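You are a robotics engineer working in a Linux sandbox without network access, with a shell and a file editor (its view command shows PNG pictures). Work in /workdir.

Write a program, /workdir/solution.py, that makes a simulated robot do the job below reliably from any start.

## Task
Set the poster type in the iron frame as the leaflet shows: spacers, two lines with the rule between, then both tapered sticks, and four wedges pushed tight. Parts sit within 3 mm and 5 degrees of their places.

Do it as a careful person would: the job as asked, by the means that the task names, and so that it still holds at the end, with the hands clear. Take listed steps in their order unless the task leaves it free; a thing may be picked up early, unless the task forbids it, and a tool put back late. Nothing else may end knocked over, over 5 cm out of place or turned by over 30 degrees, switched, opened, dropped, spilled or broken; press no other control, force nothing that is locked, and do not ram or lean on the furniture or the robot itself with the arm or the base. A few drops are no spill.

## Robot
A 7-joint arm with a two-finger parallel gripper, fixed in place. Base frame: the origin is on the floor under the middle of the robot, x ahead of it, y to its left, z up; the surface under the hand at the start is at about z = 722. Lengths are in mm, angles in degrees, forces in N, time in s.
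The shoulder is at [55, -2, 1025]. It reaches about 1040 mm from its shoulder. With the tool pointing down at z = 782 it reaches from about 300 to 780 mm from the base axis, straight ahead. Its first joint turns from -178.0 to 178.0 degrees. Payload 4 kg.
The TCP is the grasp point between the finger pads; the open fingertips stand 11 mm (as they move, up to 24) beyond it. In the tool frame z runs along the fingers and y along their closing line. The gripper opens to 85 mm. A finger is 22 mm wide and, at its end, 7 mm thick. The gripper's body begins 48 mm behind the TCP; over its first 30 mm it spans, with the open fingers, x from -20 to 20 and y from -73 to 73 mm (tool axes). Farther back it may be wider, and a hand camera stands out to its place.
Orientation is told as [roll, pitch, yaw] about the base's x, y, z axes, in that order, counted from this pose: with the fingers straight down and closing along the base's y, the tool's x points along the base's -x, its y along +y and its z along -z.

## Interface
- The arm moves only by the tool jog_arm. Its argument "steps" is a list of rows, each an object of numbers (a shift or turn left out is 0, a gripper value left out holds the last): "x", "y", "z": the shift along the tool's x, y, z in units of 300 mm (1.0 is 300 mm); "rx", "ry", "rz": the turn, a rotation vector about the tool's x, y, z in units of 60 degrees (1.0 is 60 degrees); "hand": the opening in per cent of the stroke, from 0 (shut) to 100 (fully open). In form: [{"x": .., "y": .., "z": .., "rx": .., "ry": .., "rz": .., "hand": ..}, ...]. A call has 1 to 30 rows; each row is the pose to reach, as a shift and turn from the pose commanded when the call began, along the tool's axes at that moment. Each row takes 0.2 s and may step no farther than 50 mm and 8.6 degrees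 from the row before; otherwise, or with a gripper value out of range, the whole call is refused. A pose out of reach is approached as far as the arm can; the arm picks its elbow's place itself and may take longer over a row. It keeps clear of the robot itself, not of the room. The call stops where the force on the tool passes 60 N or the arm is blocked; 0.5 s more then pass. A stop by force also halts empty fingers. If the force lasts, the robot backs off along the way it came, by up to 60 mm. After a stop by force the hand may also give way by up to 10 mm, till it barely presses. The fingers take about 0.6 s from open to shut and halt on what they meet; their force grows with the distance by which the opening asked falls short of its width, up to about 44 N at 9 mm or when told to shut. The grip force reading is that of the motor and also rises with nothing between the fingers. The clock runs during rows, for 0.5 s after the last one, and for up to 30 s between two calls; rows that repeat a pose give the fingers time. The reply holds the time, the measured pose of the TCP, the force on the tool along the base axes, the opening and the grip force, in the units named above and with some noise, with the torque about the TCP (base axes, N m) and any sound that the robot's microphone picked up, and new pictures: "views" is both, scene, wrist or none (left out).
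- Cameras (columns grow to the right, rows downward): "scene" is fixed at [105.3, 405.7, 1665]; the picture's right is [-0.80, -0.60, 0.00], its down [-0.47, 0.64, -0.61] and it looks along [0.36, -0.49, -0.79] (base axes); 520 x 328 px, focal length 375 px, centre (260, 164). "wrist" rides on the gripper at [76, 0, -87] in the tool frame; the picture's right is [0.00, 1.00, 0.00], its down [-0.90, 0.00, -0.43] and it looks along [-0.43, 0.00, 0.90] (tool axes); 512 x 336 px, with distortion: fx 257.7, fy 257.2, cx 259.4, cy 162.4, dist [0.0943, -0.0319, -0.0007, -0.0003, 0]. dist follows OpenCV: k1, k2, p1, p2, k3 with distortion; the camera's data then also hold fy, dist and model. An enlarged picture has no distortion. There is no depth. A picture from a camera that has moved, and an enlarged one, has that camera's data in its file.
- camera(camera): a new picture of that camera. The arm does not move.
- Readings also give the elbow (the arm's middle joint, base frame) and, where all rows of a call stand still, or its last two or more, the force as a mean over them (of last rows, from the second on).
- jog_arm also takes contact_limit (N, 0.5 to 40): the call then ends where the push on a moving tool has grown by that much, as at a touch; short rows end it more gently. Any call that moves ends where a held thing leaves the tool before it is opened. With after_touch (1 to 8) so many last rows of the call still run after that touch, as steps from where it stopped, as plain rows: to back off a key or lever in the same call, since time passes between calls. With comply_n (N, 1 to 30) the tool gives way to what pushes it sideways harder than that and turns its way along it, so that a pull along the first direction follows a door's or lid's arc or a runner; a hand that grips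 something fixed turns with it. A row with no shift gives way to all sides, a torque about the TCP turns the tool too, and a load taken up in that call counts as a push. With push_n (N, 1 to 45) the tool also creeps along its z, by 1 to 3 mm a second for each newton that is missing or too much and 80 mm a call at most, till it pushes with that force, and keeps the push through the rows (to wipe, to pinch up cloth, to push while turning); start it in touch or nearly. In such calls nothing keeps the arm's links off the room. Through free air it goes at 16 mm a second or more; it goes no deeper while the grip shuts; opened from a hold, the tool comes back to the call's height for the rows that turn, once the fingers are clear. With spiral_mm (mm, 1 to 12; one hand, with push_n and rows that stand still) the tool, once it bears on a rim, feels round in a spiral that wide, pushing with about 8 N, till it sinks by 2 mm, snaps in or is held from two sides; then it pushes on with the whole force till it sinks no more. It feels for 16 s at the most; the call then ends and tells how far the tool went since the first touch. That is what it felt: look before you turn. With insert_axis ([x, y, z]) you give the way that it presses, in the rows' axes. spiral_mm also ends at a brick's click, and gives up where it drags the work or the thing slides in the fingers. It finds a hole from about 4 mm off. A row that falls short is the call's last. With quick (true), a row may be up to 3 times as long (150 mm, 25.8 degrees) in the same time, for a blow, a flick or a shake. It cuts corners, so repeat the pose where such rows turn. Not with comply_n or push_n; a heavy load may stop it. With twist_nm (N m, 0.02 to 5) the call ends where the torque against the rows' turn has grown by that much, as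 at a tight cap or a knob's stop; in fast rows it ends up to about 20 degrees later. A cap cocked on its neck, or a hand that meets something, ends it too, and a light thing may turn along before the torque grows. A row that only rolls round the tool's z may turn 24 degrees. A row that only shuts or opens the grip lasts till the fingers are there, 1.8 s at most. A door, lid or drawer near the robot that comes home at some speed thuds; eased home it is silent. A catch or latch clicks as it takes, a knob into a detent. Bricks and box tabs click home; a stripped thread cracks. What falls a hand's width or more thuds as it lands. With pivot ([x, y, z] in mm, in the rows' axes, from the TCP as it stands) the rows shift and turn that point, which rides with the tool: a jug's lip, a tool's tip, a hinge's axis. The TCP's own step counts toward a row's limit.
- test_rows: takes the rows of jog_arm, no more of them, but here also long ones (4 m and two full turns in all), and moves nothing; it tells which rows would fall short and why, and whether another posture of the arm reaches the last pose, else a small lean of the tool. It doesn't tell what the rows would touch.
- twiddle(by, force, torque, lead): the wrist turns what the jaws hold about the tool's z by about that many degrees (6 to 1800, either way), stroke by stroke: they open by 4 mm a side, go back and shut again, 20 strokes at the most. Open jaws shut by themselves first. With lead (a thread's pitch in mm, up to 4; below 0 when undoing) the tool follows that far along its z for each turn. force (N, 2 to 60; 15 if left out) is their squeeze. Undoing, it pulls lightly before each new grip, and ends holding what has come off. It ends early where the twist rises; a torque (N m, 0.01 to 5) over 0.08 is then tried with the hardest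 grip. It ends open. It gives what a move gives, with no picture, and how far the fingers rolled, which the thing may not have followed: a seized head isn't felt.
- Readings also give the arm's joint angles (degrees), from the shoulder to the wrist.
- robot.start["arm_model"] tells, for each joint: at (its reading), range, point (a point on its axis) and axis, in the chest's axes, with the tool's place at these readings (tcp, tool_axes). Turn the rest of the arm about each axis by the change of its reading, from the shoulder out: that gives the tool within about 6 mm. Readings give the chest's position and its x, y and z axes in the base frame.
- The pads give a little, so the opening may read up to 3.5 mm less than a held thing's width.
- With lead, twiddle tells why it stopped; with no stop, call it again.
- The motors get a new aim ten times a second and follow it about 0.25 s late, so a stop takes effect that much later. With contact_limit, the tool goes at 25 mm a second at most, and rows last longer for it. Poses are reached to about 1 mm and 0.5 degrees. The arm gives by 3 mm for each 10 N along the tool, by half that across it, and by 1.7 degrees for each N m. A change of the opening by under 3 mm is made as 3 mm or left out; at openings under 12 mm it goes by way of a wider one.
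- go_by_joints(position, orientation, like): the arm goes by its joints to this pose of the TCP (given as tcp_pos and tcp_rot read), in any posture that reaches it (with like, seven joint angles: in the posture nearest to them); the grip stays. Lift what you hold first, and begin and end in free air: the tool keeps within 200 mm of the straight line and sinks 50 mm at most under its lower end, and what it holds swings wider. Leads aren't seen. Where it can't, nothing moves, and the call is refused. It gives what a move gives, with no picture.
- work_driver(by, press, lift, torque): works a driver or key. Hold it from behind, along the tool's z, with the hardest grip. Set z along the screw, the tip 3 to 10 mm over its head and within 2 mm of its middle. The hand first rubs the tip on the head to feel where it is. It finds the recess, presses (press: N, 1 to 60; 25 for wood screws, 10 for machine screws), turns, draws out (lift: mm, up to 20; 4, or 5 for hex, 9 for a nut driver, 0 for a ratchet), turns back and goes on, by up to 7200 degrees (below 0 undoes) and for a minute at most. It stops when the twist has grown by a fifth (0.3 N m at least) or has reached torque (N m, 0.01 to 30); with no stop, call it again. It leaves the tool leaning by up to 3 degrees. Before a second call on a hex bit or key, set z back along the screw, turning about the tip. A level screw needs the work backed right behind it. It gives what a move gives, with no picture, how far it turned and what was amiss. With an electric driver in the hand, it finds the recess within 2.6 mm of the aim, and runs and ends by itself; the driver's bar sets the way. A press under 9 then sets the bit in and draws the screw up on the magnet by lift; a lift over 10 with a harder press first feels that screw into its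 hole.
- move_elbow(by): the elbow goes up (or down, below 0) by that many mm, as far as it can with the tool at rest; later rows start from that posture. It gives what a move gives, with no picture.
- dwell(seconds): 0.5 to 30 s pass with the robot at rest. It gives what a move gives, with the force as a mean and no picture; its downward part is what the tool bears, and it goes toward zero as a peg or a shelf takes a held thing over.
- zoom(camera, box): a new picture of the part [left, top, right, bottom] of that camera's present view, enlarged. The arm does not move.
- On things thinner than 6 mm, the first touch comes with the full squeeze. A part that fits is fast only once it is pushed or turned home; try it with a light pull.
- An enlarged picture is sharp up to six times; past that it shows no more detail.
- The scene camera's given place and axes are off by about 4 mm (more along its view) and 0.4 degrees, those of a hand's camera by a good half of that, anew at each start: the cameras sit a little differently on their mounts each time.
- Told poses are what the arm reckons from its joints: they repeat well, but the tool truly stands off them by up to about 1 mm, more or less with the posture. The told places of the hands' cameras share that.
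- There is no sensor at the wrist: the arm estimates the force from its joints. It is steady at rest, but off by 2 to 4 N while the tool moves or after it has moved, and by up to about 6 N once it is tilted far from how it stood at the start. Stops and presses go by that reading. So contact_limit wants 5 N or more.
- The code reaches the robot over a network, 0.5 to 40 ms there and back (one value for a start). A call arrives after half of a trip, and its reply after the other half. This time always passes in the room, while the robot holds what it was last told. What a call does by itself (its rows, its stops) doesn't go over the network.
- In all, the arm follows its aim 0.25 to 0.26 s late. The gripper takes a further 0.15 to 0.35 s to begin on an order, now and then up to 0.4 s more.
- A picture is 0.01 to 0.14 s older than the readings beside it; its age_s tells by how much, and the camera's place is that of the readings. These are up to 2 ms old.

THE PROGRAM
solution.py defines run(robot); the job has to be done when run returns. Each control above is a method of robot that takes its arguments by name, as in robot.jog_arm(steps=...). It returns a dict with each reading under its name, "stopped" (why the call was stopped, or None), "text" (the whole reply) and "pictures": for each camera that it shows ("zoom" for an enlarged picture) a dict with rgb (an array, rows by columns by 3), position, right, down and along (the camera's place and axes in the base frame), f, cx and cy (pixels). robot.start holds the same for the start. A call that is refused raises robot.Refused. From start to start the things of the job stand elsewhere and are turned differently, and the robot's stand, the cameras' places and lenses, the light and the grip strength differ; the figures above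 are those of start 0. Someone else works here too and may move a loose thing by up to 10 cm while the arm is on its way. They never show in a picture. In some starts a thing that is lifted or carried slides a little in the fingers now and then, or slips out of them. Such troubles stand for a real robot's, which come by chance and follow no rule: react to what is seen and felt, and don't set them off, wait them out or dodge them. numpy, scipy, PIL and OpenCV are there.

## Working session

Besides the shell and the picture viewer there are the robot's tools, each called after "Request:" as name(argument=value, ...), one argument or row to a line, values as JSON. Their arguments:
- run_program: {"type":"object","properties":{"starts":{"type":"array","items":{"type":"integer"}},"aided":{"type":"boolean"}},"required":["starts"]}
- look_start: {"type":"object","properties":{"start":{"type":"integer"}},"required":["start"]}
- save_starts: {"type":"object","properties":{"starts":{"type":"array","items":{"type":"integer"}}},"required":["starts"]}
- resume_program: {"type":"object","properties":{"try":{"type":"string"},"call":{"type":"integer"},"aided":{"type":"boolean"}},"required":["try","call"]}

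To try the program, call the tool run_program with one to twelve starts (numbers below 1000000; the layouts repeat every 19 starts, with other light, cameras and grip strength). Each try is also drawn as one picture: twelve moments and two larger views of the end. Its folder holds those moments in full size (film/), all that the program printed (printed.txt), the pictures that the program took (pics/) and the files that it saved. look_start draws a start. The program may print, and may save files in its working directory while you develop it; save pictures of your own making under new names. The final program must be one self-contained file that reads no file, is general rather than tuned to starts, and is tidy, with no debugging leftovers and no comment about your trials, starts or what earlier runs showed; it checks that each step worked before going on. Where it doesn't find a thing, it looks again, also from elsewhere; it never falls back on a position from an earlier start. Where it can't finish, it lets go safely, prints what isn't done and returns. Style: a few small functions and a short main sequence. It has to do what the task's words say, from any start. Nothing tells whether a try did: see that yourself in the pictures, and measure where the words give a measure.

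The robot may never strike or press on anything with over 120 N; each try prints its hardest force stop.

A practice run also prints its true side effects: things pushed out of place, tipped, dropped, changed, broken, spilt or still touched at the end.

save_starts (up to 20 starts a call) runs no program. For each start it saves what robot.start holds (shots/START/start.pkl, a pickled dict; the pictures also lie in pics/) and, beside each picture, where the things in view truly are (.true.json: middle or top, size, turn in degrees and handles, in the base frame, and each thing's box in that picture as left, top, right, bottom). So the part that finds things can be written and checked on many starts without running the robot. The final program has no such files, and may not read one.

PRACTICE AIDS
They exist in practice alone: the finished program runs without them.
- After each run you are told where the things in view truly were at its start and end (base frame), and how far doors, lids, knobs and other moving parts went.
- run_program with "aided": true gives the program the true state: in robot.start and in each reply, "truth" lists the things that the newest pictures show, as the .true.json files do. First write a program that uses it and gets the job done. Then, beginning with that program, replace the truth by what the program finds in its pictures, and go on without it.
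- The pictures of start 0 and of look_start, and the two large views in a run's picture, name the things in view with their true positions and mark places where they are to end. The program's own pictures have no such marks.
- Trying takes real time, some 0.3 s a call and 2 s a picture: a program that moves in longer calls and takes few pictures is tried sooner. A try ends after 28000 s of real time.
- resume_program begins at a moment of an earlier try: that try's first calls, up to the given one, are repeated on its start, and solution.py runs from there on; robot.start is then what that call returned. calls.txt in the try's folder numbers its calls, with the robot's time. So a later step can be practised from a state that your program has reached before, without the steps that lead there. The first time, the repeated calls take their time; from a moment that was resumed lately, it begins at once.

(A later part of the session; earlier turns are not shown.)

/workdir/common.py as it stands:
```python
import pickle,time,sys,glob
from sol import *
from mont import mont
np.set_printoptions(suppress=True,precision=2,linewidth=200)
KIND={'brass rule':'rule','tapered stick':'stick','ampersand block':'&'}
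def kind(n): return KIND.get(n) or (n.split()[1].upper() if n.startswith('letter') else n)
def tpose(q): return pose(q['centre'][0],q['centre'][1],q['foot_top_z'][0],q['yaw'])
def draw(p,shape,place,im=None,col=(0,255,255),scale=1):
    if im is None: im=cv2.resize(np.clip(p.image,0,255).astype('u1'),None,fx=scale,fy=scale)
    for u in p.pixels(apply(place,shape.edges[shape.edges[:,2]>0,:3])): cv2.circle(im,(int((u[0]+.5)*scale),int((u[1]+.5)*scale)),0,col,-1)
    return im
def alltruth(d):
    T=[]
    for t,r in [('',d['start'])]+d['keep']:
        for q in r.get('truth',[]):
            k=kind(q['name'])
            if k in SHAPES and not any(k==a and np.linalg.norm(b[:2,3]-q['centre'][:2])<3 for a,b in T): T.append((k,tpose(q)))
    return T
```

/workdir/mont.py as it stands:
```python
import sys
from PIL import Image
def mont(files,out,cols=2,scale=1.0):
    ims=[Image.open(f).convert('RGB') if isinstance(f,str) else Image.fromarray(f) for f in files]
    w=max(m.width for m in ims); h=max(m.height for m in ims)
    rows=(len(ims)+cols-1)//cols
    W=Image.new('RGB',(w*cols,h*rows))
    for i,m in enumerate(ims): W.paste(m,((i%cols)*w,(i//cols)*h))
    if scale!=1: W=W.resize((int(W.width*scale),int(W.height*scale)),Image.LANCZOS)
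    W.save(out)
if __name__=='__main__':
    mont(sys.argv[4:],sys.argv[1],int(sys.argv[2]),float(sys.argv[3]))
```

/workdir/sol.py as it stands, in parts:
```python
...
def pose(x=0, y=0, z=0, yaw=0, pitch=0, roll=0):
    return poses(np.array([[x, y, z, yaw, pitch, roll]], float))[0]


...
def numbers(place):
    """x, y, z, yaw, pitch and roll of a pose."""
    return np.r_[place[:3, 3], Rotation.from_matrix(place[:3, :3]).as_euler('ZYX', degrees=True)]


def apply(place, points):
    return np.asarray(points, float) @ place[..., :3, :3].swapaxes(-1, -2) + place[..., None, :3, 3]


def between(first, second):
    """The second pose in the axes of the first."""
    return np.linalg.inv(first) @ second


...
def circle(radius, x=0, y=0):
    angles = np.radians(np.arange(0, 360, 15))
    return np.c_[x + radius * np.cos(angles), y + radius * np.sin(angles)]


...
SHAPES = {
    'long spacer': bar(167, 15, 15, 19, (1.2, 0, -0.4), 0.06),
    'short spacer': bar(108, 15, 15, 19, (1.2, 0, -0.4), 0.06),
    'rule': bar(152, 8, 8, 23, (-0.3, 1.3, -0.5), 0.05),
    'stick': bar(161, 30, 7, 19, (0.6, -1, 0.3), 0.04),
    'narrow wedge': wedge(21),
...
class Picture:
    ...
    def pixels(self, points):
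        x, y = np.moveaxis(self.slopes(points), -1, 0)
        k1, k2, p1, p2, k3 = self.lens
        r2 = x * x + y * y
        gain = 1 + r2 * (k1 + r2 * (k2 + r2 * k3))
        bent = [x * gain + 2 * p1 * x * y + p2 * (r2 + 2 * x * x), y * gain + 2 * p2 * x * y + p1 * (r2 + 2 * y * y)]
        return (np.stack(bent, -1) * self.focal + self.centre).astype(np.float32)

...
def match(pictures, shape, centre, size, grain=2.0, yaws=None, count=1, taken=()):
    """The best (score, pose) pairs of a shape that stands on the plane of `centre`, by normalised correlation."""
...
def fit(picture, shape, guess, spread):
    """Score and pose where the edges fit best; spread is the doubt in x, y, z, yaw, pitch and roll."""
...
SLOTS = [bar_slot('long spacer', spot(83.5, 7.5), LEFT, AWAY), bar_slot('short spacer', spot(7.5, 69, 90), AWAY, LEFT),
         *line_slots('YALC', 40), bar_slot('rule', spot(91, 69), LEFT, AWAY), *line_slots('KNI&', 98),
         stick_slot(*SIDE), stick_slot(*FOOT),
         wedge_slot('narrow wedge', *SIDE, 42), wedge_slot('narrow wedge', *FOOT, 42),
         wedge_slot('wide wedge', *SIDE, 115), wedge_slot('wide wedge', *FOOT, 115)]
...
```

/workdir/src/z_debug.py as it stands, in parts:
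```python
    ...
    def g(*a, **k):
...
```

View /workdir/runs/012_start5/film.png

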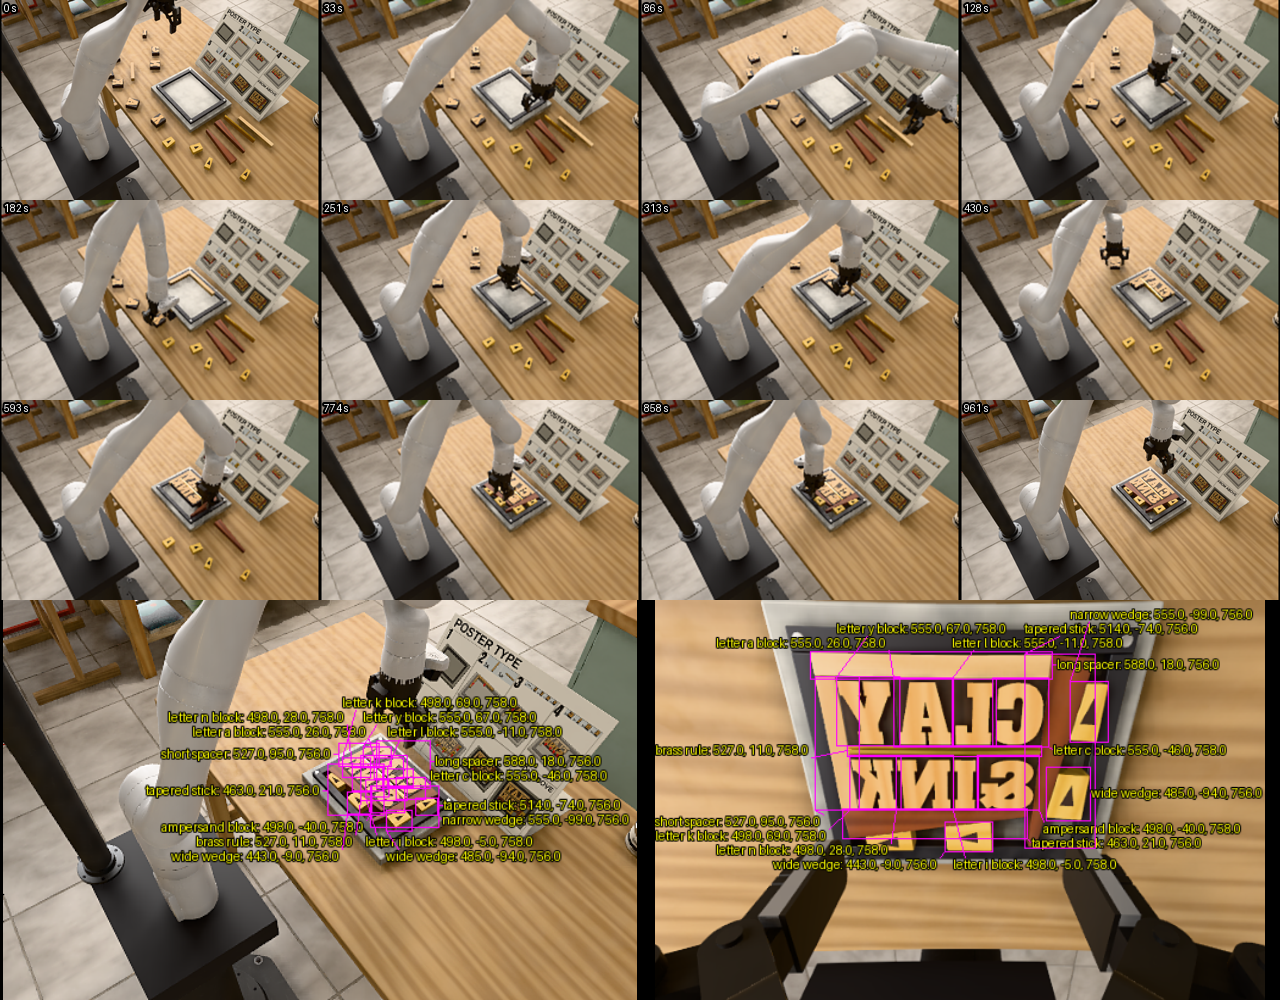

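```bash
cd /workdir && grep -E "slide" runs/012_start5/log.txt | tr -d '\n'; echo; python - <<'E'
from common import *
d=pickle.load(open('runs/012_start5/keep.pkl','rb'))
ims=[p['data']['rgb'] for p in d['pics'] if p['stack'][-1]=='check_hold']
print(len(ims))
mont([ims[i] for i in (0,1,2,4,6,9,11,12,13,14,15,16)],'v/a.png',3)
E
```

```text
      slide [-3.6 -0.2  0.   0.1 -0.   0. ]      slide [ 1.9 -1.9  0.  -0.1  0.   0. ]      slide [-3.5 -0.4  0.  -0.1  0.  -0. ]      slide [-0.6 -0.   0.  -0.3 -0.   0. ]      slide [-1.8 -0.5 -0.   0.4  0.  -0. ]      slide [-2.2 -0.3 -0.  -0.9  0.   0. ]      slide [-3.9 -0.4  0.   0.2 -0.   0. ]      slide [-0.2 -0.5  0.  -0.  -0.  -0. ]      slide [-1.  -0.3  0.   0.2  0.   0. ]      slide [  3.5   0.    0.  359.5  -0.   -0. ]      slide [   3.5    0.    -0.  -359.5   -0.    -0. ]      slide [-1.3 -1.7  0.   0.1  0.   0. ]      slide [ -0.2  -0.2  -0.  359.7  -0.   -0. ]      slide [-1.2  0.8 -0.  -0.5  0.   0. ]      slide [-1.9 -1.9  0.  -1.   0.   0. ]      slide [-0.3  0.2 -0.   0.1 -0.  -0. ]      slide [-3.2 -1.9  0.  -0.7 -0.   0. ]
17
```

View /workdir/v/a.png

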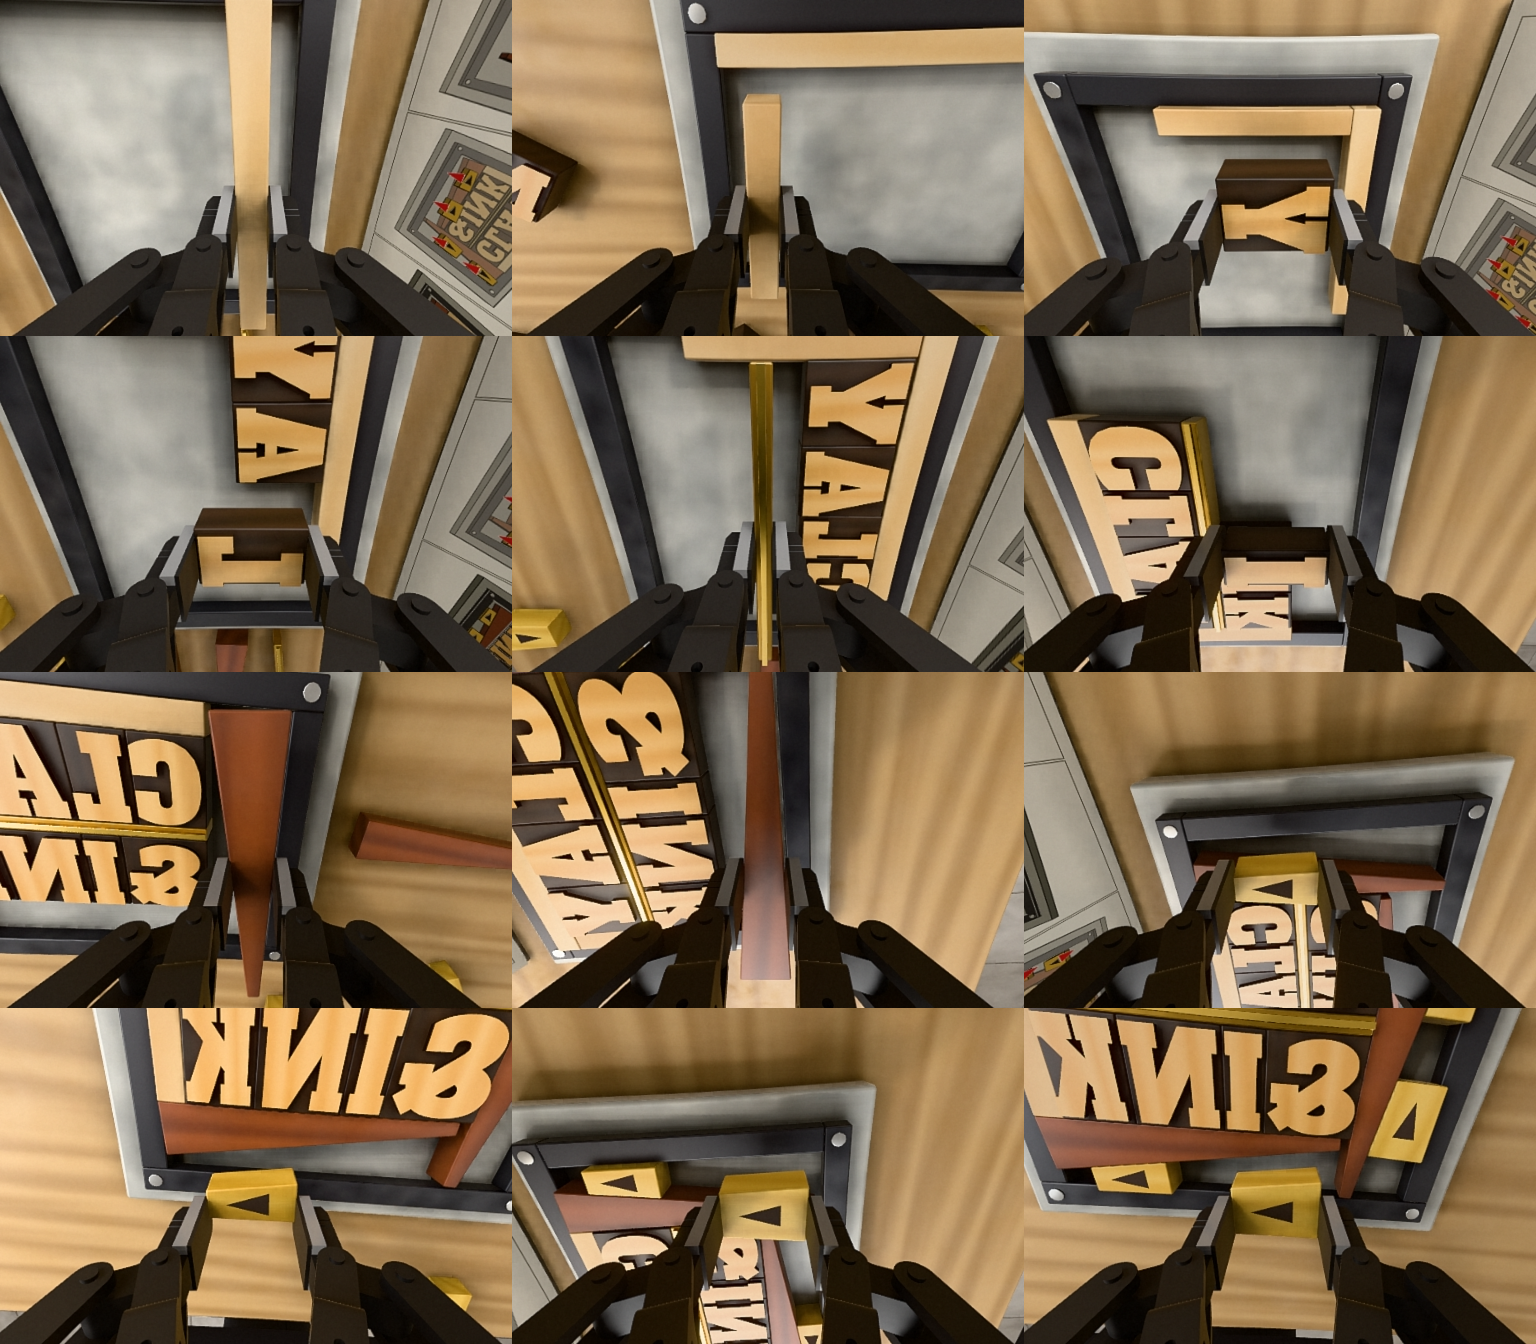

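```bash
cd /workdir && cat > t_hold.py <<'E'
from common import *
import re
d=pickle.load(open('runs/012_start5/keep.pkl','rb')); F=d['frame']
P=[p for p in d['pics'] if p['stack'][-1]=='check_hold']
L=[l for l in open('runs/012_start5/log.txt') if '> check_hold' in l]
H=[F@pose(*map(float,re.findall(r'\[([^\]]*)\]\s*$',l)[0].split())) for l in L]
if __name__=='__main__':
  ims=[]
  for i,(p,h) in enumerate(zip(P,H)):
    pic=Picture(p['data'],d['mount']); k=SLOTS[i].kind; sh=SHAPES[k]; g=p['hand']@h
    tr=[q for q in p['truth'] if kind(q['name'])==k and q['foot_top_z'][0]>755]
    s,f=fit(pic,sh,g,(4,4,0,4)); s6,f6=fit(pic,sh,g,(5,2,5,3,8,0))
    print(k,numbers(h),'fit',round(s,2),numbers(between(g,f))[[0,1,3]],round(s6,2),numbers(between(g,f6)),[(np.array(q['centre'])-apply(g,[[0,0,sh.height/2]])[0],q['tilt']) for q in tr],p['data'].get('age_s'))
    im=cv2.resize(p['data']['rgb'],None,fx=2,fy=2,interpolation=cv2.INTER_CUBIC)
    for u in pic.pixels(apply(g,sh.edges[:,:3])): cv2.circle(im,(int((u[0]+.5)*2),int((u[1]+.5)*2)),1,(0,255,255),-1)
    ims.append(im[:,340:680].copy())
  mont([ims[i] for i in (0,1,2,4,6,9,11,12,14,16)],'v/a.png',5)
E
python t_hold.py
```

```text
Traceback (most recent call last):
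  File "/workdir/t_hold.py", line 10, in <module>
    pic=Picture(p['data'],d['mount']); k=SLOTS[i].kind; sh=SHAPES[k]; g=p['hand']@h
                                                                        ~~~~~~~~~^~
ValueError: matmul: Input operand 0 does not have enough dimensions (has 0, gufunc core with signature (n?,k),(k,m?)->(n?,m?) requires 1)
```

View /workdir/v/a.png

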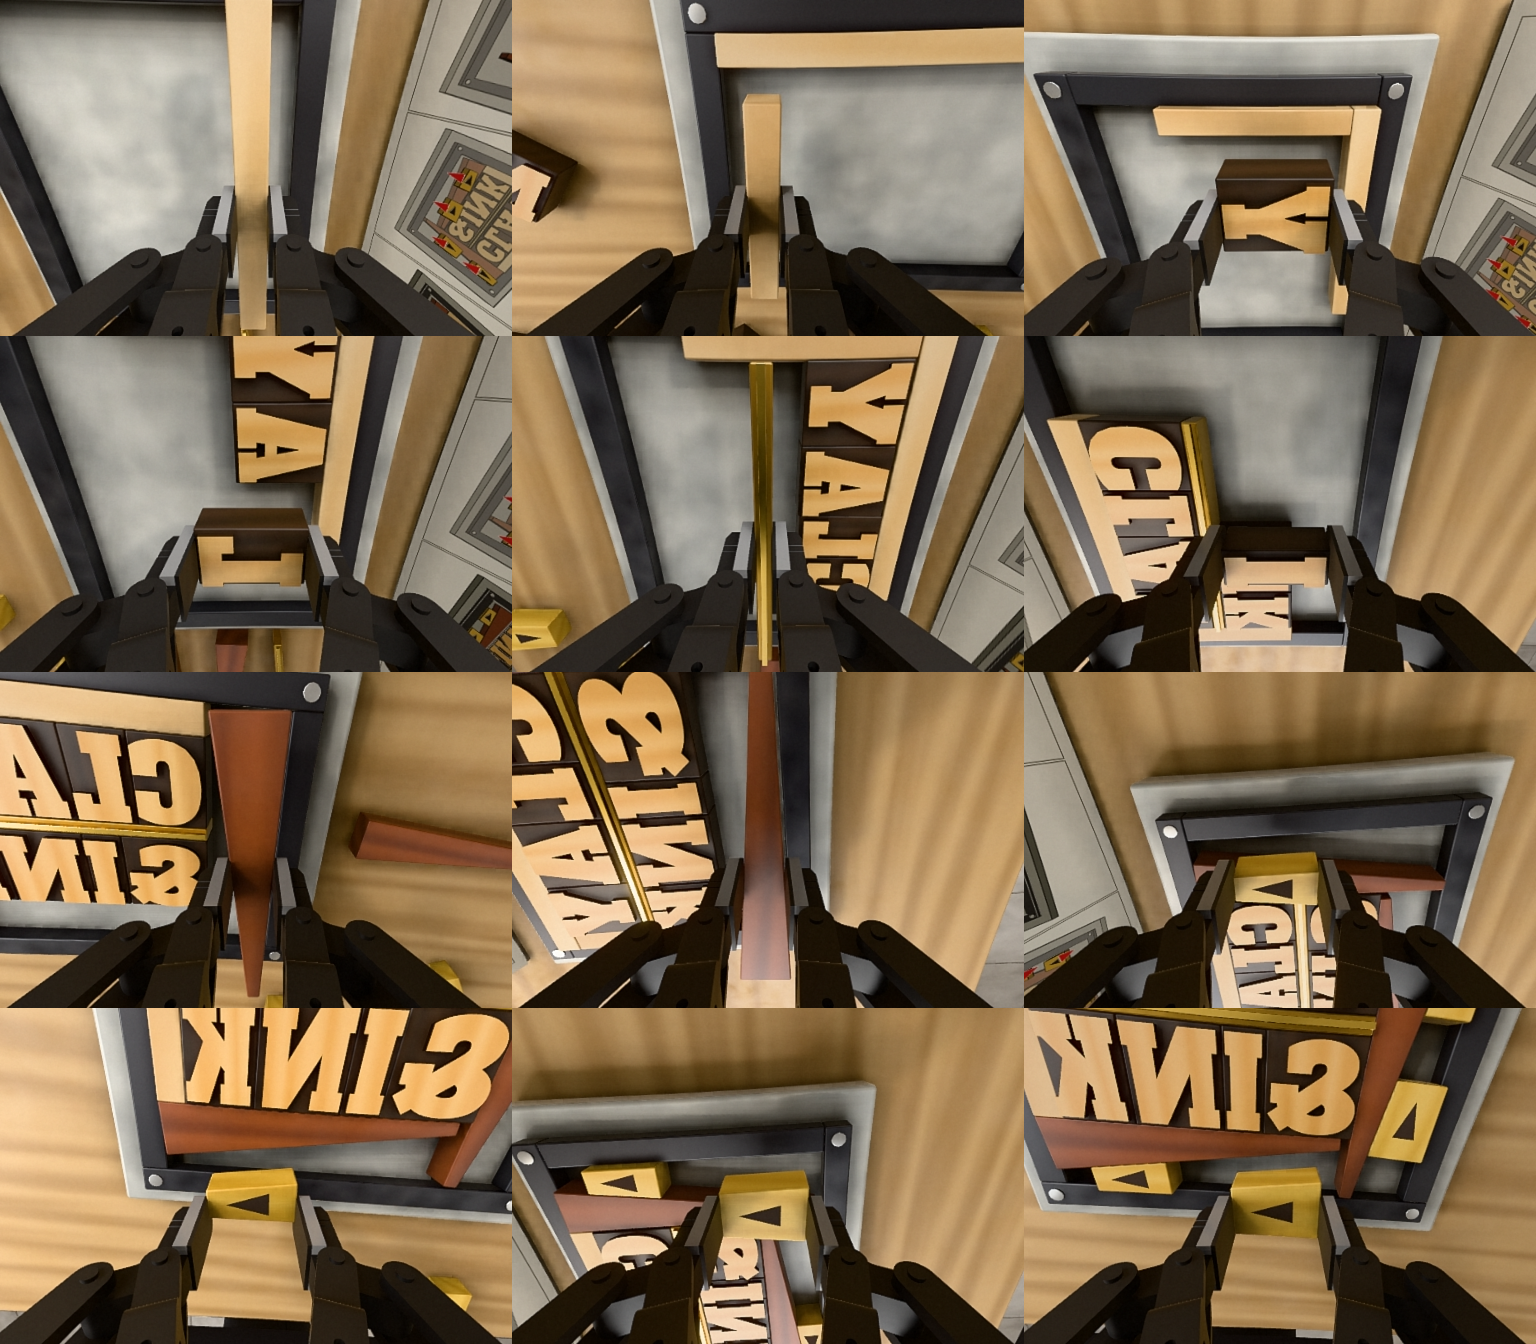

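```bash
cd /workdir && cat > t_hold.py <<'E'
from common import *
import re
d=pickle.load(open('runs/012_start5/keep.pkl','rb')); F=d['frame']
P=[p for p in d['pics'] if p['stack'][-1]=='check_hold']
A=open('runs/012_start5/log.txt').read().split('\n')
I=[i for i,l in enumerate(A) if '> check_hold' in l]
H=[F@pose(*map(float,re.findall(r'\[([^\]]*)\]\s*$',A[i])[0].split())) for i in I]
for p,i in zip(P,I): p['hand']=F@pose(*map(float,re.findall(r'\[([^\]]*)\]',A[i-1])[0].split()))
if __name__=='__main__':
  ims=[]
  for i,(p,h) in enumerate(zip(P,H)):
    pic=Picture(p['data'],d['mount']); k=SLOTS[i].kind; sh=SHAPES[k]; g=p['hand']@h
    tr=[q for q in p['truth'] if kind(q['name'])==k and q['foot_top_z'][0]>755]
    s,f=fit(pic,sh,g,(4,4,0,4)); s6,f6=fit(pic,sh,g,(5,2,5,3,8,0))
    print(k,'cam',numbers(between(p['hand'],pic.told))[:3],'fit',round(s,2),numbers(between(g,f))[[0,1,3]],round(s6,2),numbers(between(g,f6)),[((np.array(q['centre'])-apply(g,[[0,0,sh.height/2]])[0])@g[:3,:3],q['tilt']) for q in tr],p['data'].get('age_s'))
    im=cv2.resize(p['data']['rgb'],None,fx=2,fy=2,interpolation=cv2.INTER_CUBIC)
    for u in pic.pixels(apply(g,sh.edges[:,:3])): cv2.circle(im,(int((u[0]+.5)*2),int((u[1]+.5)*2)),1,(0,255,255),-1)
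    ims.append(im[:,340:680].copy())
  mont([ims[i] for i in (0,1,2,4,6,9,11,12,14,16)],'v/a.png',5)
E
python t_hold.py
```

```text
long spacer cam [-76.7   -0.49  86.81] fit 0.5 [-3.57 -0.27  0.08] 0.51 [-8.23 -0.32 -1.63  0.21 -3.71  0.  ] [(array([-1.14, -0.31,  0.62]), 0)] 0.05
short spacer cam [-75.36  -1.58  86.64] fit 0.5 [-1.87  1.91 -0.07] 0.53 [-2.65  2.05 -1.54 -0.38  0.54  0.  ] [(array([-1.27, -0.09, -0.37]), 1)] 0.039
Y cam [-76.87  -0.24  86.71] fit 0.76 [-3.56 -0.32 -0.03] 0.78 [-3.89 -0.42 -0.5   0.23  1.76  0.  ] [(array([-1.62, -0.2 ,  0.22]), 0)] 0.033
A cam [-76.97  -0.03  86.61] fit 0.79 [-0.56 -0.08 -0.23] 0.79 [-0.34 -0.12 -0.48 -0.15  0.5   0.  ] [(array([ 1.3 ,  0.39, -0.07]), 0)] 0.032
L cam [-76.82  -0.34  86.75] fit 0.71 [-1.73 -0.48  0.44] 0.73 [-1.95 -0.49 -0.36  0.19  1.61  0.  ] [(array([-0.47,  0.03,  0.33]), 0)] 0.03
C cam [-76.78  -0.21  86.61] fit 0.81 [-2.19 -0.26 -0.8 ] 0.82 [-2.29 -0.21 -0.22 -0.42  0.91  0.  ] [(array([-1.26, -0.07, -0.07]), 0)] 0.04
rule cam [-76.86  -0.56  86.94] fit 0.55 [-3.88 -0.45  0.18] 0.57 [-3.44 -0.64 -5.79  0.25 -2.23  0.  ] [(array([-2.15, -0.26, -0.09]), 0)] 0.047
K cam [-77.04  -0.41  86.81] fit 0.73 [-0.21 -0.49 -0.03] 0.76 [-0.38 -0.52 -0.33  0.1   1.77  0.  ] [(array([1.37, 0.3 , 0.64]), 1)] 0.048
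N cam [-76.99  -0.27  86.81] fit 0.74 [-1.05 -0.35  0.2 ] 0.77 [-1.15 -0.3  -0.26  0.52  1.1  -0.  ] [(array([ 0.46, -0.15,  0.53]), 1)] 0.041
I cam [-74.16   0.15  86.87] fit 0.66 [-3.5   0.01 -0.37] 0.68 [-2.96  0.01 -0.34 -0.47 -2.29 -0.  ] [(array([-1.73, -0.18,  0.49]), 1)] 0.033
& cam [-74.22   0.17  86.78] fit 0.78 [-3.63 -0.05  0.49] 0.78 [-3.7  -0.03 -0.13  0.55 -0.13  0.  ] [(array([-2.37, -0.35,  0.34]), 1)] 0.039
stick cam [-75.44  -1.24  86.92] fit 0.56 [-1.38 -1.65  0.21] 0.57 [-1.87 -1.27  2.22 -0.15  1.86  0.  ] [(array([-0.73,  0.36,  0.13]), 0)] 0.024
stick cam [-74.61   0.27  86.81] fit 0.46 [ 0.22  0.12 -0.27] 0.48 [-2.91 -0.19  6.22 -0.46 -6.83  0.  ] [(array([1.18, 0.18, 0.23]), 1)] 0.046
narrow wedge cam [-74.64   0.4   86.71] fit 0.6 [-0.82 -1.21 -0.32] 0.7 [ 0.54  1.39 -3.69 -1.7  -2.66 -0.  ] [(array([ 0.13, -1.72, -1.67]), 1)] 0.034
narrow wedge cam [-75.55  -1.44  86.77] fit 0.59 [ 1.88 -1.95 -1.03] 0.62 [ 2.64  0.14 -2.89 -1.74 -3.22 -0.  ] [] 0.038
wide wedge cam [-74.37   0.18  86.67] fit 0.57 [-0.1  -0.21  0.18] 0.64 [ 0.52  1.52 -2.67 -0.73 -1.87  0.  ] [(array([-0.3 , -2.18,  0.44]), 1)] 0.031
wide wedge cam [-75.51  -1.14  86.59] fit 0.48 [ 1.92 -3.2  -0.66] 0.54 [ 1.67  0.31 -4.53 -0.33 -0.61  0.  ] [(array([ 0.12, -1.62, -1.59]), 2)] 0.025
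```

View /workdir/v/a.png

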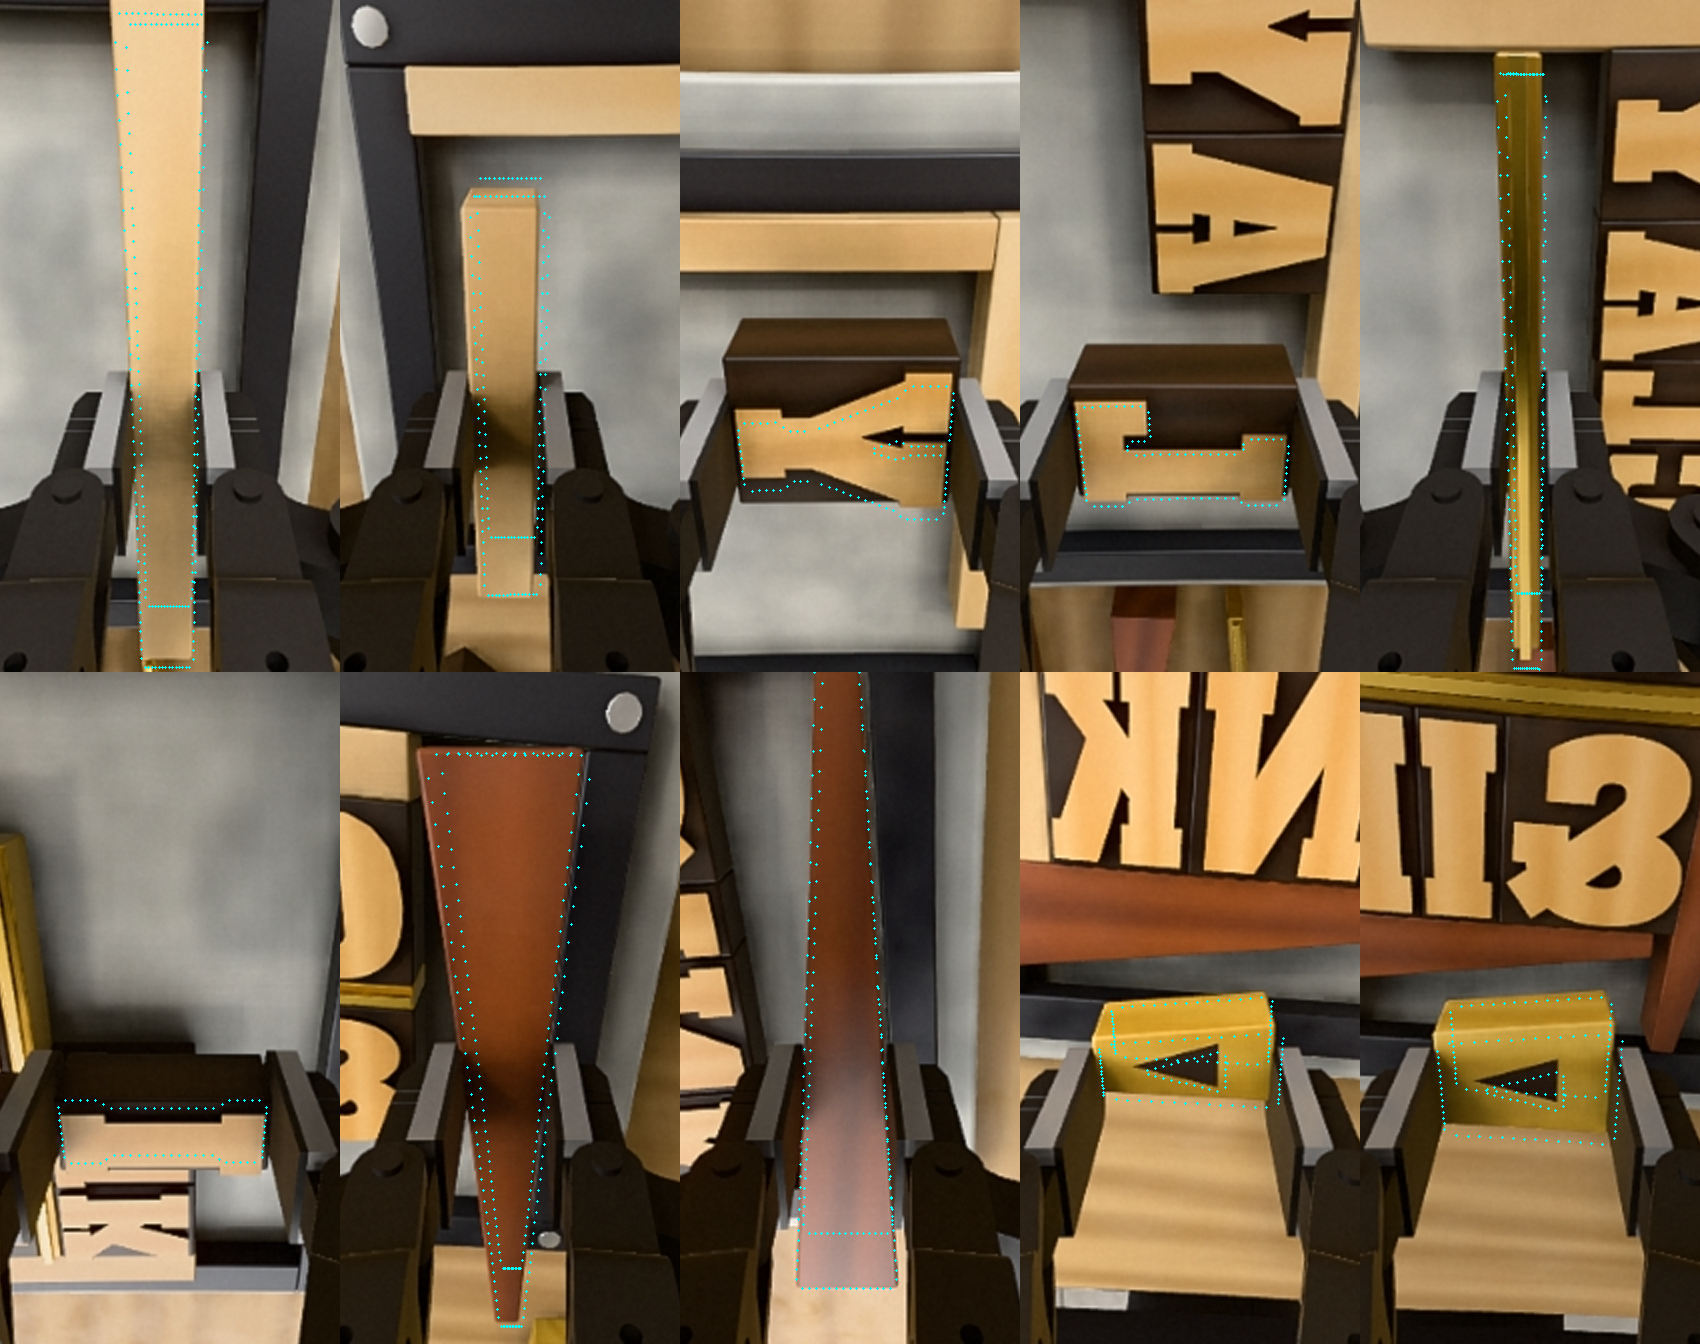

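```bash
cd /workdir && python - <<'E'
from common import *
import re
d=pickle.load(open('runs/012_start5/keep.pkl','rb')); F=d['frame']; print(numbers(F))
A=open('runs/012_start5/log.txt').read().split('\n')
last=None
for l in A:
    m=re.match(r'\s*#(\d+) t=\S+ \S+ \S* ?\[([^\]]*)\]',l)
    if m: last=pose(*map(float,m.group(2).split()))
    m=re.match(r'\s*#(\d+) pic (\d+)',l)
    if m and last is not None and int(m.group(2))<40:
        p=d['pics'][int(m.group(2))]; h=last if int(m.group(2))<11 else F@last
        pic=Picture(p['data']); print(m.group(2),numbers(h),numbers(between(h,pic.told)))
for s in (0,2,5,6,7):
    dd=pickle.load(open(f'runs/009_start{s}/keep.pkl','rb'))
    print(s)
    for t,r in ([('start',dd['start'])]+dd['keep'])[:16]:
        if 'tcp_pos' in r and 'wrist' in r.get('pictures',{}):
            h=pose(*r['tcp_pos'],*r['tcp_rot'][::-1]); print('  ',t,numbers(h),numbers(between(h,Picture(r['pictures']['wrist']).told)))
E
```

```text
[511.93  -1.46 745.99 -90.04   0.     0.  ]
1 [ 485.6  -19.8 1025.8 -179.7   -0.2    0. ] [-75.6   -1.2   86.86  89.93   0.03 154.48]
2 [513.8 140.7 831.1  90.   -0.4  -0.2] [-74.3    0.2   86.52  89.98   0.02 154.41]
3 [513.7 -85.3 830.1  90.2   0.    0.2] [-74.7    0.36  86.8   90.04   0.06 154.46]
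4 [514.  -59.6 965.7  89.8   0.    0. ] [-74.3    0.04  86.9   90.     0.   154.41]
5 [ 393.1   -1.8  829.8 -179.9    0.     0.2] [-75.4   -1.07  86.8   89.94   0.09 154.49]
6 [575.3  -3.4 830.3 180.   -0.1   0.2] [-75.35  -1.2   86.74  90.     0.1  154.58]
7 [549.2  -2.  966.1 180.    0.2  -0.1] [-75.4   -1.05  86.84  89.97   0.1  154.57]
8 [ 513.8 -144.6  829.6  -90.2    0.2   -0.2] [-77.2   -0.07  86.73  90.03   0.02 154.55]
9 [514.   81.2 829.6 -89.8  -0.2   0.1] [-77.    -0.28  86.77  89.95   0.   154.63]
10 [512.6  55.2 966.2 -90.3   0.2   0.1] [-77.2   -0.15  86.33  90.03   0.02 154.62]
11 [531.65 469.13 994.99 -89.74   3.4    3.8 ] [-76.78  -0.47  86.93  90.03  -0.03 154.6 ]
12 [532.25 328.23 995.89 -90.14   0.1   -0.4 ] [-76.82  -0.45  86.88  90.    -0.05 154.57]
13 [531.46 188.63 995.59 -90.04  -0.1    0.2 ] [-76.72  -0.11  87.05  90.03  -0.04 154.64]
14 [532.16  48.63 996.79 -90.04   0.     0.3 ] [-76.67  -0.16  86.62  90.02  -0.01 154.56]
15 [531.96 -91.87 995.69 -90.04   0.1   -0.6 ] [-77.02  -0.32  86.78  90.01  -0.08 154.56]
16 [ 530.97 -231.87  995.89  -90.04   -0.3     0.2 ] [-77.32   0.18  86.72  90.    -0.03 154.62]
17 [ 531.77 -370.37  995.29  -90.34    0.2     0.1 ] [-76.67  -0.07  86.85  90.06  -0.02 154.64]
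18 [ 609.11 -312.02  817.69   92.26  -15.1    -0.2 ] [-74.37   0.23  86.47  90.08   0.04 154.45]
19 [ 606.93 -288.92  818.89   92.56   -0.2     0.1 ] [-74.56   0.02  86.77  90.07   0.07 154.47]
20 [571.44  13.3  817.79 -90.04   0.    -0.2 ] [-76.7   -0.49  86.81  90.04  -0.02 154.58]
21 [ 526.92   -1.97  916.09 -179.74    0.     -0.3 ] [-75.58  -1.58  87.01  90.08   0.1  154.5 ]
22 [ 389.32  282.03  816.99 -120.64   -0.3     0.2 ] [-76.81  -0.86  86.82  90.02  -0.01 154.64]
23 [518.88  78.14 817.39 179.76  -0.1    0.  ] [-75.36  -1.58  86.64  90.06   0.07 154.57]
24 [ 527.42   -1.97  915.39 -179.74    0.2    -0.2 ] [-75.48  -1.43  86.75  90.02   0.11 154.48]
25 [324.01 -22.53 818.89  94.16   0.2    0.2 ] [-74.41  -0.21  86.76  90.06   0.06 154.41]
26 [538.17  62.03 817.99 -90.24   0.     0.1 ] [-76.87  -0.24  86.71  89.99   0.03 154.63]
27 [ 526.42   -1.97  915.89 -179.74    0.2     0.2 ] [-75.39  -1.42  86.56  90.03   0.09 154.49]
28 [ 285.9   112.7   817.59 -142.04    0.     -0.3 ] [-76.41  -1.34  86.91  90.02   0.01 154.61]
29 [538.54  20.72 817.69 -90.14   0.     0.2 ] [-76.97  -0.03  86.61  90.03  -0.02 154.57]
30 [526.62  -1.97 916.29 179.76   0.     0.1 ] [-75.47  -1.23  86.72  89.99   0.08 154.49]
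31 [293.95 329.89 817.89 164.16   0.    -0.2 ] [-75.21  -1.38  86.91  90.05   0.1  154.51]
32 [539.92 -14.88 817.29 -90.24  -0.1    0.2 ] [-76.82  -0.34  86.75  90.04   0.03 154.57]
33 [526.72  -1.87 915.89 179.86   0.4    0.  ] [-75.48  -1.05  86.59  90.02   0.11 154.54]
34 [561.36 337.81 817.19 148.06  -0.1    0.4 ] [-74.91  -0.81  86.55  89.99   0.07 154.46]
35 [539.09 -49.98 817.89 -90.54   0.     0.  ] [-76.78  -0.21  86.61  90.06  -0.01 154.56]
36 [527.13  -1.57 915.99 179.86  -0.1    0.2 ] [-75.22  -1.45  86.95  90.02   0.13 154.56]
37 [ 567.16 -241.5   817.69   94.36    0.      0.  ] [-74.41   0.12  86.81  90.09   0.03 154.43]
38 [509.43   6.84 817.89 -89.94   0.2   -0.4 ] [-76.86  -0.56  86.94  90.04  -0.04 154.62]
39 [527.13  -1.37 916.29 179.86   0.3    0.1 ] [-75.23  -1.3   86.62  90.04   0.05 154.49]
0
   start [ 280.4 -422.6  986.3    0.     0.     0.1] [-75.8   -0.75  86.7   90.    -0.05 154.48]
   high [ 559.5 -153.1  999.3 -179.9    0.     0. ] [-75.5    0.43  86.7   90.04   0.   154.48]
   low [ 580.7 -151.1  830.3 -179.9    0.     0.1] [-75.3    0.98  86.5   90.02   0.06 154.53]
   low [ 399.2 -152.   830.2 -179.9    0.2   -0.2] [-75.5    1.13  86.74  89.98  -0.   154.5 ]
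   high [ 521.  -112.   998.9  -90.2    0.1    0. ] [-74.85   0.04  86.67  90.02  -0.05 154.57]
   low [519.5 -70.5 830.3 -89.9   0.1  -0.3] [-74.75  -0.33  87.07  90.07  -0.05 154.49]
   low [ 520.  -294.3  830.4  -89.9   -0.2    0.1] [-75.1   -0.12  87.06  90.04  -0.05 154.51]
   high [ 519.6 -192.3 1000.3   90.    -0.1    0. ] [-76.55   0.5   86.93  89.98   0.08 154.45]
   low [ 519.6 -234.2  828.7   90.    -0.2    0. ] [-76.3    0.4   86.97  90.01   0.   154.48]
   low [520.6  -9.  830.3  90.    0.1   0.1] [-76.55   0.25  86.97  89.99   0.05 154.5 ]
   over [ 534.8 -484.7 1001.1   90.     0.1   -0.2] [-76.65   0.2   86.77  90.02   0.04 154.5 ]
   over [ 540.8 -336.9  999.7   90.     0.1   -0.1] [-76.45   0.25  86.77  89.99   0.06 154.44]
   over [ 540.2 -115.3 1000.    89.9    0.     0.2] [-77.     0.17  86.6   90.05   0.07 154.44]
   over [540.4 104.3 999.9  90.1  -0.1  -0.2] [-76.95   0.13  86.74  89.98  -0.   154.48]
   over [539.9 323.6 999.6  90.    0.1   0. ] [-76.45   0.4   86.77  90.04   0.07 154.44]
   letter n block [ 573.3  325.   814.8 -151.1    0.1    0. ] [-75.22   0.78  86.97  89.98   0.01 154.54]
2
   start [ 459.3  -17.8 1044.3    0.2    0.     0. ] [-75.9   -0.34  87.    90.03  -0.03 154.6 ]
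   high [ 488.2  281.3 1015.3 -113.6    0.     0. ] [-74.88  -0.2   87.    89.94   0.02 154.55]
   low [ 489.3  281.9 1014.6 -114.2    0.1    0. ] [-75.36  -0.25  86.77  90.01   0.03 154.46]
   low [ 423.4  267.8  828.9 -134.8    0.1    0.1] [-74.54   0.13  86.77  90.     0.1  154.47]
   high [ 439.7  296.3  874.3 -111.7    0.3   -0.2] [-75.07   0.03  86.91  89.96   0.11 154.54]
   low [ 440.4  297.2  873.5 -110.3    0.4   -0.2] [-74.61  -0.28  86.88  89.98   0.11 154.49]
   low [607.5 251.3 829.6 -44.9  -0.1   0.1] [-75.58  -0.78  86.83  90.01  -0.   154.56]
   high [591.9 266.  869.1 -86.2   0.2   0.2] [-75.02  -0.45  86.84  89.99  -0.   154.58]
   low [ 585.6  270.2  859.6 -117.4    0.4   -0.2] [-74.86  -0.04  87.08  89.99   0.08 154.54]
   low [ 584.4  271.8  860.  -118.4    0.5   -0.2] [-74.99  -0.31  86.95  90.04   0.11 154.5 ]
   over [ 695.4  174.2  931.9 -173.4    0.7   -0.4] [-74.92   0.59  86.8   89.93   0.01 154.42]
   over [ 693.3  175.5  935.3 -176.     0.8   -0.3] [-75.42   0.72  86.76  90.03   0.05 154.42]
   over [ 681.8  187.8  939.1 -179.3    0.8   -0.3] [-75.11   0.65  86.66  90.     0.05 154.43]
   over [669.4 200.3 942.1 178.7   0.8  -0.3] [-74.87   0.67  86.97  89.99   0.07 154.49]
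   over [660.2 208.4 942.7 177.7   0.8  -0.3] [-75.23   0.78  86.86  89.98   0.07 154.46]
   tapered stick [679.2 192.9 814.5 147.2   0.1   0.1] [-75.76   0.8   86.67  90.02   0.04 154.48]
5
   start [ 443.7   99.5 1079.8   -0.1    0.     0. ] [-75.8    1.27  86.8   90.03  -0.07 154.52]
   high [ 544.4  -25.1 1000.5  180.     0.2   -0.2] [-75.4   -1.1   87.03  89.96   0.08 154.59]
   low [564.  -23.7 829.9 180.    0.1   0.3] [-75.65  -1.05  86.67  89.94   0.11 154.55]
   low [384.2 -23.5 829.8 179.9   0.1  -0.3] [-75.35  -1.39  86.96  90.02   0.05 154.51]
   high [ 504.8   15.7 1000.   -90.3    0.    -0.1] [-76.8   -0.45  86.9   90.01   0.02 154.63]
   low [503.2  58.6 829.4 -89.9   0.    0. ] [-77.    -0.07  86.7   89.99   0.04 154.58]
   low [ 504.3 -167.4  830.8  -89.9    0.1    0. ] [-77.05  -0.47  87.07  89.93  -0.01 154.54]
   high [504.8 -64.3 999.9  90.   -0.2   0.4] [-74.6    0.31  86.86  90.     0.06 154.45]
   low [ 503.6 -106.6  829.2   90.1    0.1    0.1] [-74.35   0.38  86.87  89.97   0.07 154.45]
   low [504.4 118.5 831.1  90.    0.   -0.3] [-74.4    0.15  86.7   90.01   0.02 154.4 ]
   over [ 524.6 -428.  1000.3   90.     0.     0. ] [-74.4    0.    86.7   90.02  -0.02 154.46]
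   over [ 523.5 -207.8 1000.1   90.     0.1    0. ] [-74.45   0.3   86.97  90.03  -0.02 154.4 ]
   over [ 523.9   11.5 1000.8   90.     0.1    0.1] [-74.55   0.15  86.77  90.02   0.05 154.39]
   over [ 523.6  232.7 1000.4   89.9   -0.2   -0.1] [-74.5    0.02  86.76  90.02   0.08 154.41]
   over [524.1 452.  999.9  90.    0.    0. ] [-74.3    0.    86.4   89.98  -0.   154.44]
   letter i block [594.  483.  815.1 141.2   0.1   0.1] [-74.72  -0.78  86.67  90.03   0.05 154.46]
6
   start [ 306.1  341.6 1051.4    0.     0.     0. ] [-75.8    1.2   86.8   90.01   0.01 154.53]
   high [ 468.4  375.8  999.8 -135.     0.     0. ] [-76.79  -0.42  86.8   90.     0.07 154.5 ]
   low [ 483.   390.   829.7 -135.     0.     0. ] [-76.86  -0.49  86.7   90.03   0.08 154.52]
   low [ 354.9  262.8  830.2 -135.     0.1   -0.1] [-76.8   -0.58  86.77  90.03   0.   154.52]
   high [412.1 377.9 999.5 -44.7  -0.4   0. ] [-76.26   0.76  86.63  89.96   0.04 154.55]
   low [380.7 405.6 830.1 -45.4   0.2  -0.5] [-76.47   1.04  86.75  90.03  -0.01 154.54]
   low [541.1 247.9 830.6 -44.9   0.    0.1] [-76.08   0.99  86.7   89.98   0.04 154.54]
   high [469.1 319.4 999.3 135.2   0.   -0.1] [-75.1   -0.74  86.8   89.97  -0.02 154.44]
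   low [497.5 289.  829.9 135.3  -0.1  -0.1] [-75.02  -0.54  86.93  89.97  -0.04 154.53]
   low [339.9 449.6 829.6 134.7   0.4   0.1] [-74.99  -0.8   86.98  89.97  -0.01 154.52]
   over [733.4  83.9 998.9 135.2   0.   -0.1] [-75.1   -0.74  86.9   90.     0.04 154.44]
   over [ 584.5  231.6 1000.4  135.2    0.    -0.2] [-75.1   -0.89  86.7   89.97  -0.02 154.48]
   over [428.5 387.7 999.7 134.8  -0.1   0.1] [-75.08  -0.96  86.63  89.98  -0.02 154.47]
   over [273.3 543.7 999.6 135.2   0.    0.1] [-75.03  -0.79  86.9   90.03  -0.02 154.48]
   over [142.2 673.8 999.8 134.8   0.   -0.2] [-75.23  -1.13  86.7   90.    -0.03 154.43]
   letter n block [ 176.7  662.5  814.6 -140.    -0.1   -0.1] [-76.72  -0.91  86.83  90.06   0.02 154.49]
7
   start [541.6  57.  986.2  -0.1   0.    0. ] [-77.    -0.03  87.1   90.07   0.05 154.54]
   high [543.7 -71.8 998.9 179.7  -0.2  -0.2] [-74.7    0.    86.86  90.    -0.01 154.53]
   low [ 563.7  -72.6  830.2 -179.8   -0.1    0.3] [-74.65   0.12  86.73  89.96  -0.02 154.48]
   low [ 384.   -71.6  830.1 -179.9    0.    -0.2] [-74.9    0.03  86.8   90.02  -0.02 154.58]
   high [ 504.4  -32.4 1000.3  -90.1    0.1    0.2] [-75.55  -1.13  86.67  89.99   0.03 154.53]
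   low [503.    9.9 829.7 -90.2   0.   -0.1] [-75.6   -1.22  86.7   89.98  -0.02 154.56]
   low [ 505.2 -215.3  830.4  -90.1    0.1    0. ] [-75.95  -1.13  86.67  89.96  -0.01 154.48]
   high [ 504.6 -111.8  999.6   90.1    0.     0.4] [-75.8    0.74  86.7   90.03  -0.04 154.53]
   low [ 503.6 -153.9  830.1   90.2    0.1   -0.1] [-75.65   1.11  86.77  90.05   0.03 154.54]
   low [504.4  70.2 830.1  90.1   0.1  -0.1] [-75.55   1.08  86.57  89.99  -0.01 154.59]
   over [ 521.9 -475.9  999.5   90.     0.     0.2] [-75.8    0.9   87.    90.     0.01 154.58]
   over [ 525.2 -255.3  999.7   89.9    0.1   -0.3] [-75.75   0.91  86.87  90.04  -0.01 154.57]
   over [ 525.   -35.8 1000.9   89.8    0.     0.2] [-75.7    1.04  86.9   90.06   0.02 154.57]
   over [ 523.6  183.4 1000.5   89.8   -0.1   -0.2] [-75.75   1.03  86.84  90.04  -0.01 154.51]
   over [ 523.2  404.2 1001.    90.1   -0.1    0.1] [-75.85   1.08  86.53  89.98   0.02 154.52]
   letter l block [529.  373.6 815.  -89.3   0.2  -0.2] [-75.51  -0.88  86.33  90.    -0.04 154.46]
```

```bash
cd /workdir && python - <<'E'
from common import *
d=pickle.load(open('runs/012_start5/keep.pkl','rb')); F=d['frame']
I=[p for p in d['pics'] if p['stack'][-1]=='inspect']
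ims=[]
for i in (1,6,12,16):
    pic=Picture(I[i]['data'],d['mount'])
    im=cv2.resize(I[i]['data']['rgb'],None,fx=3,fy=3,interpolation=cv2.INTER_CUBIC)
    for s in SLOTS[:i+1]:
        if len(s.kind)>1 and i!=16:
            sh=SHAPES[s.kind]
            for u in pic.pixels(apply(F@s.home,sh.edges[sh.edges[:,2]>0,:3]))[::2]: cv2.circle(im,(int((u[0]+.5)*3),int((u[1]+.5)*3)),1,(0,255,255),-1)
    ims.append(im[60:820,330:1280].copy())
mont(ims,'v/a.png',2)
E
```

```text
(no output)
```

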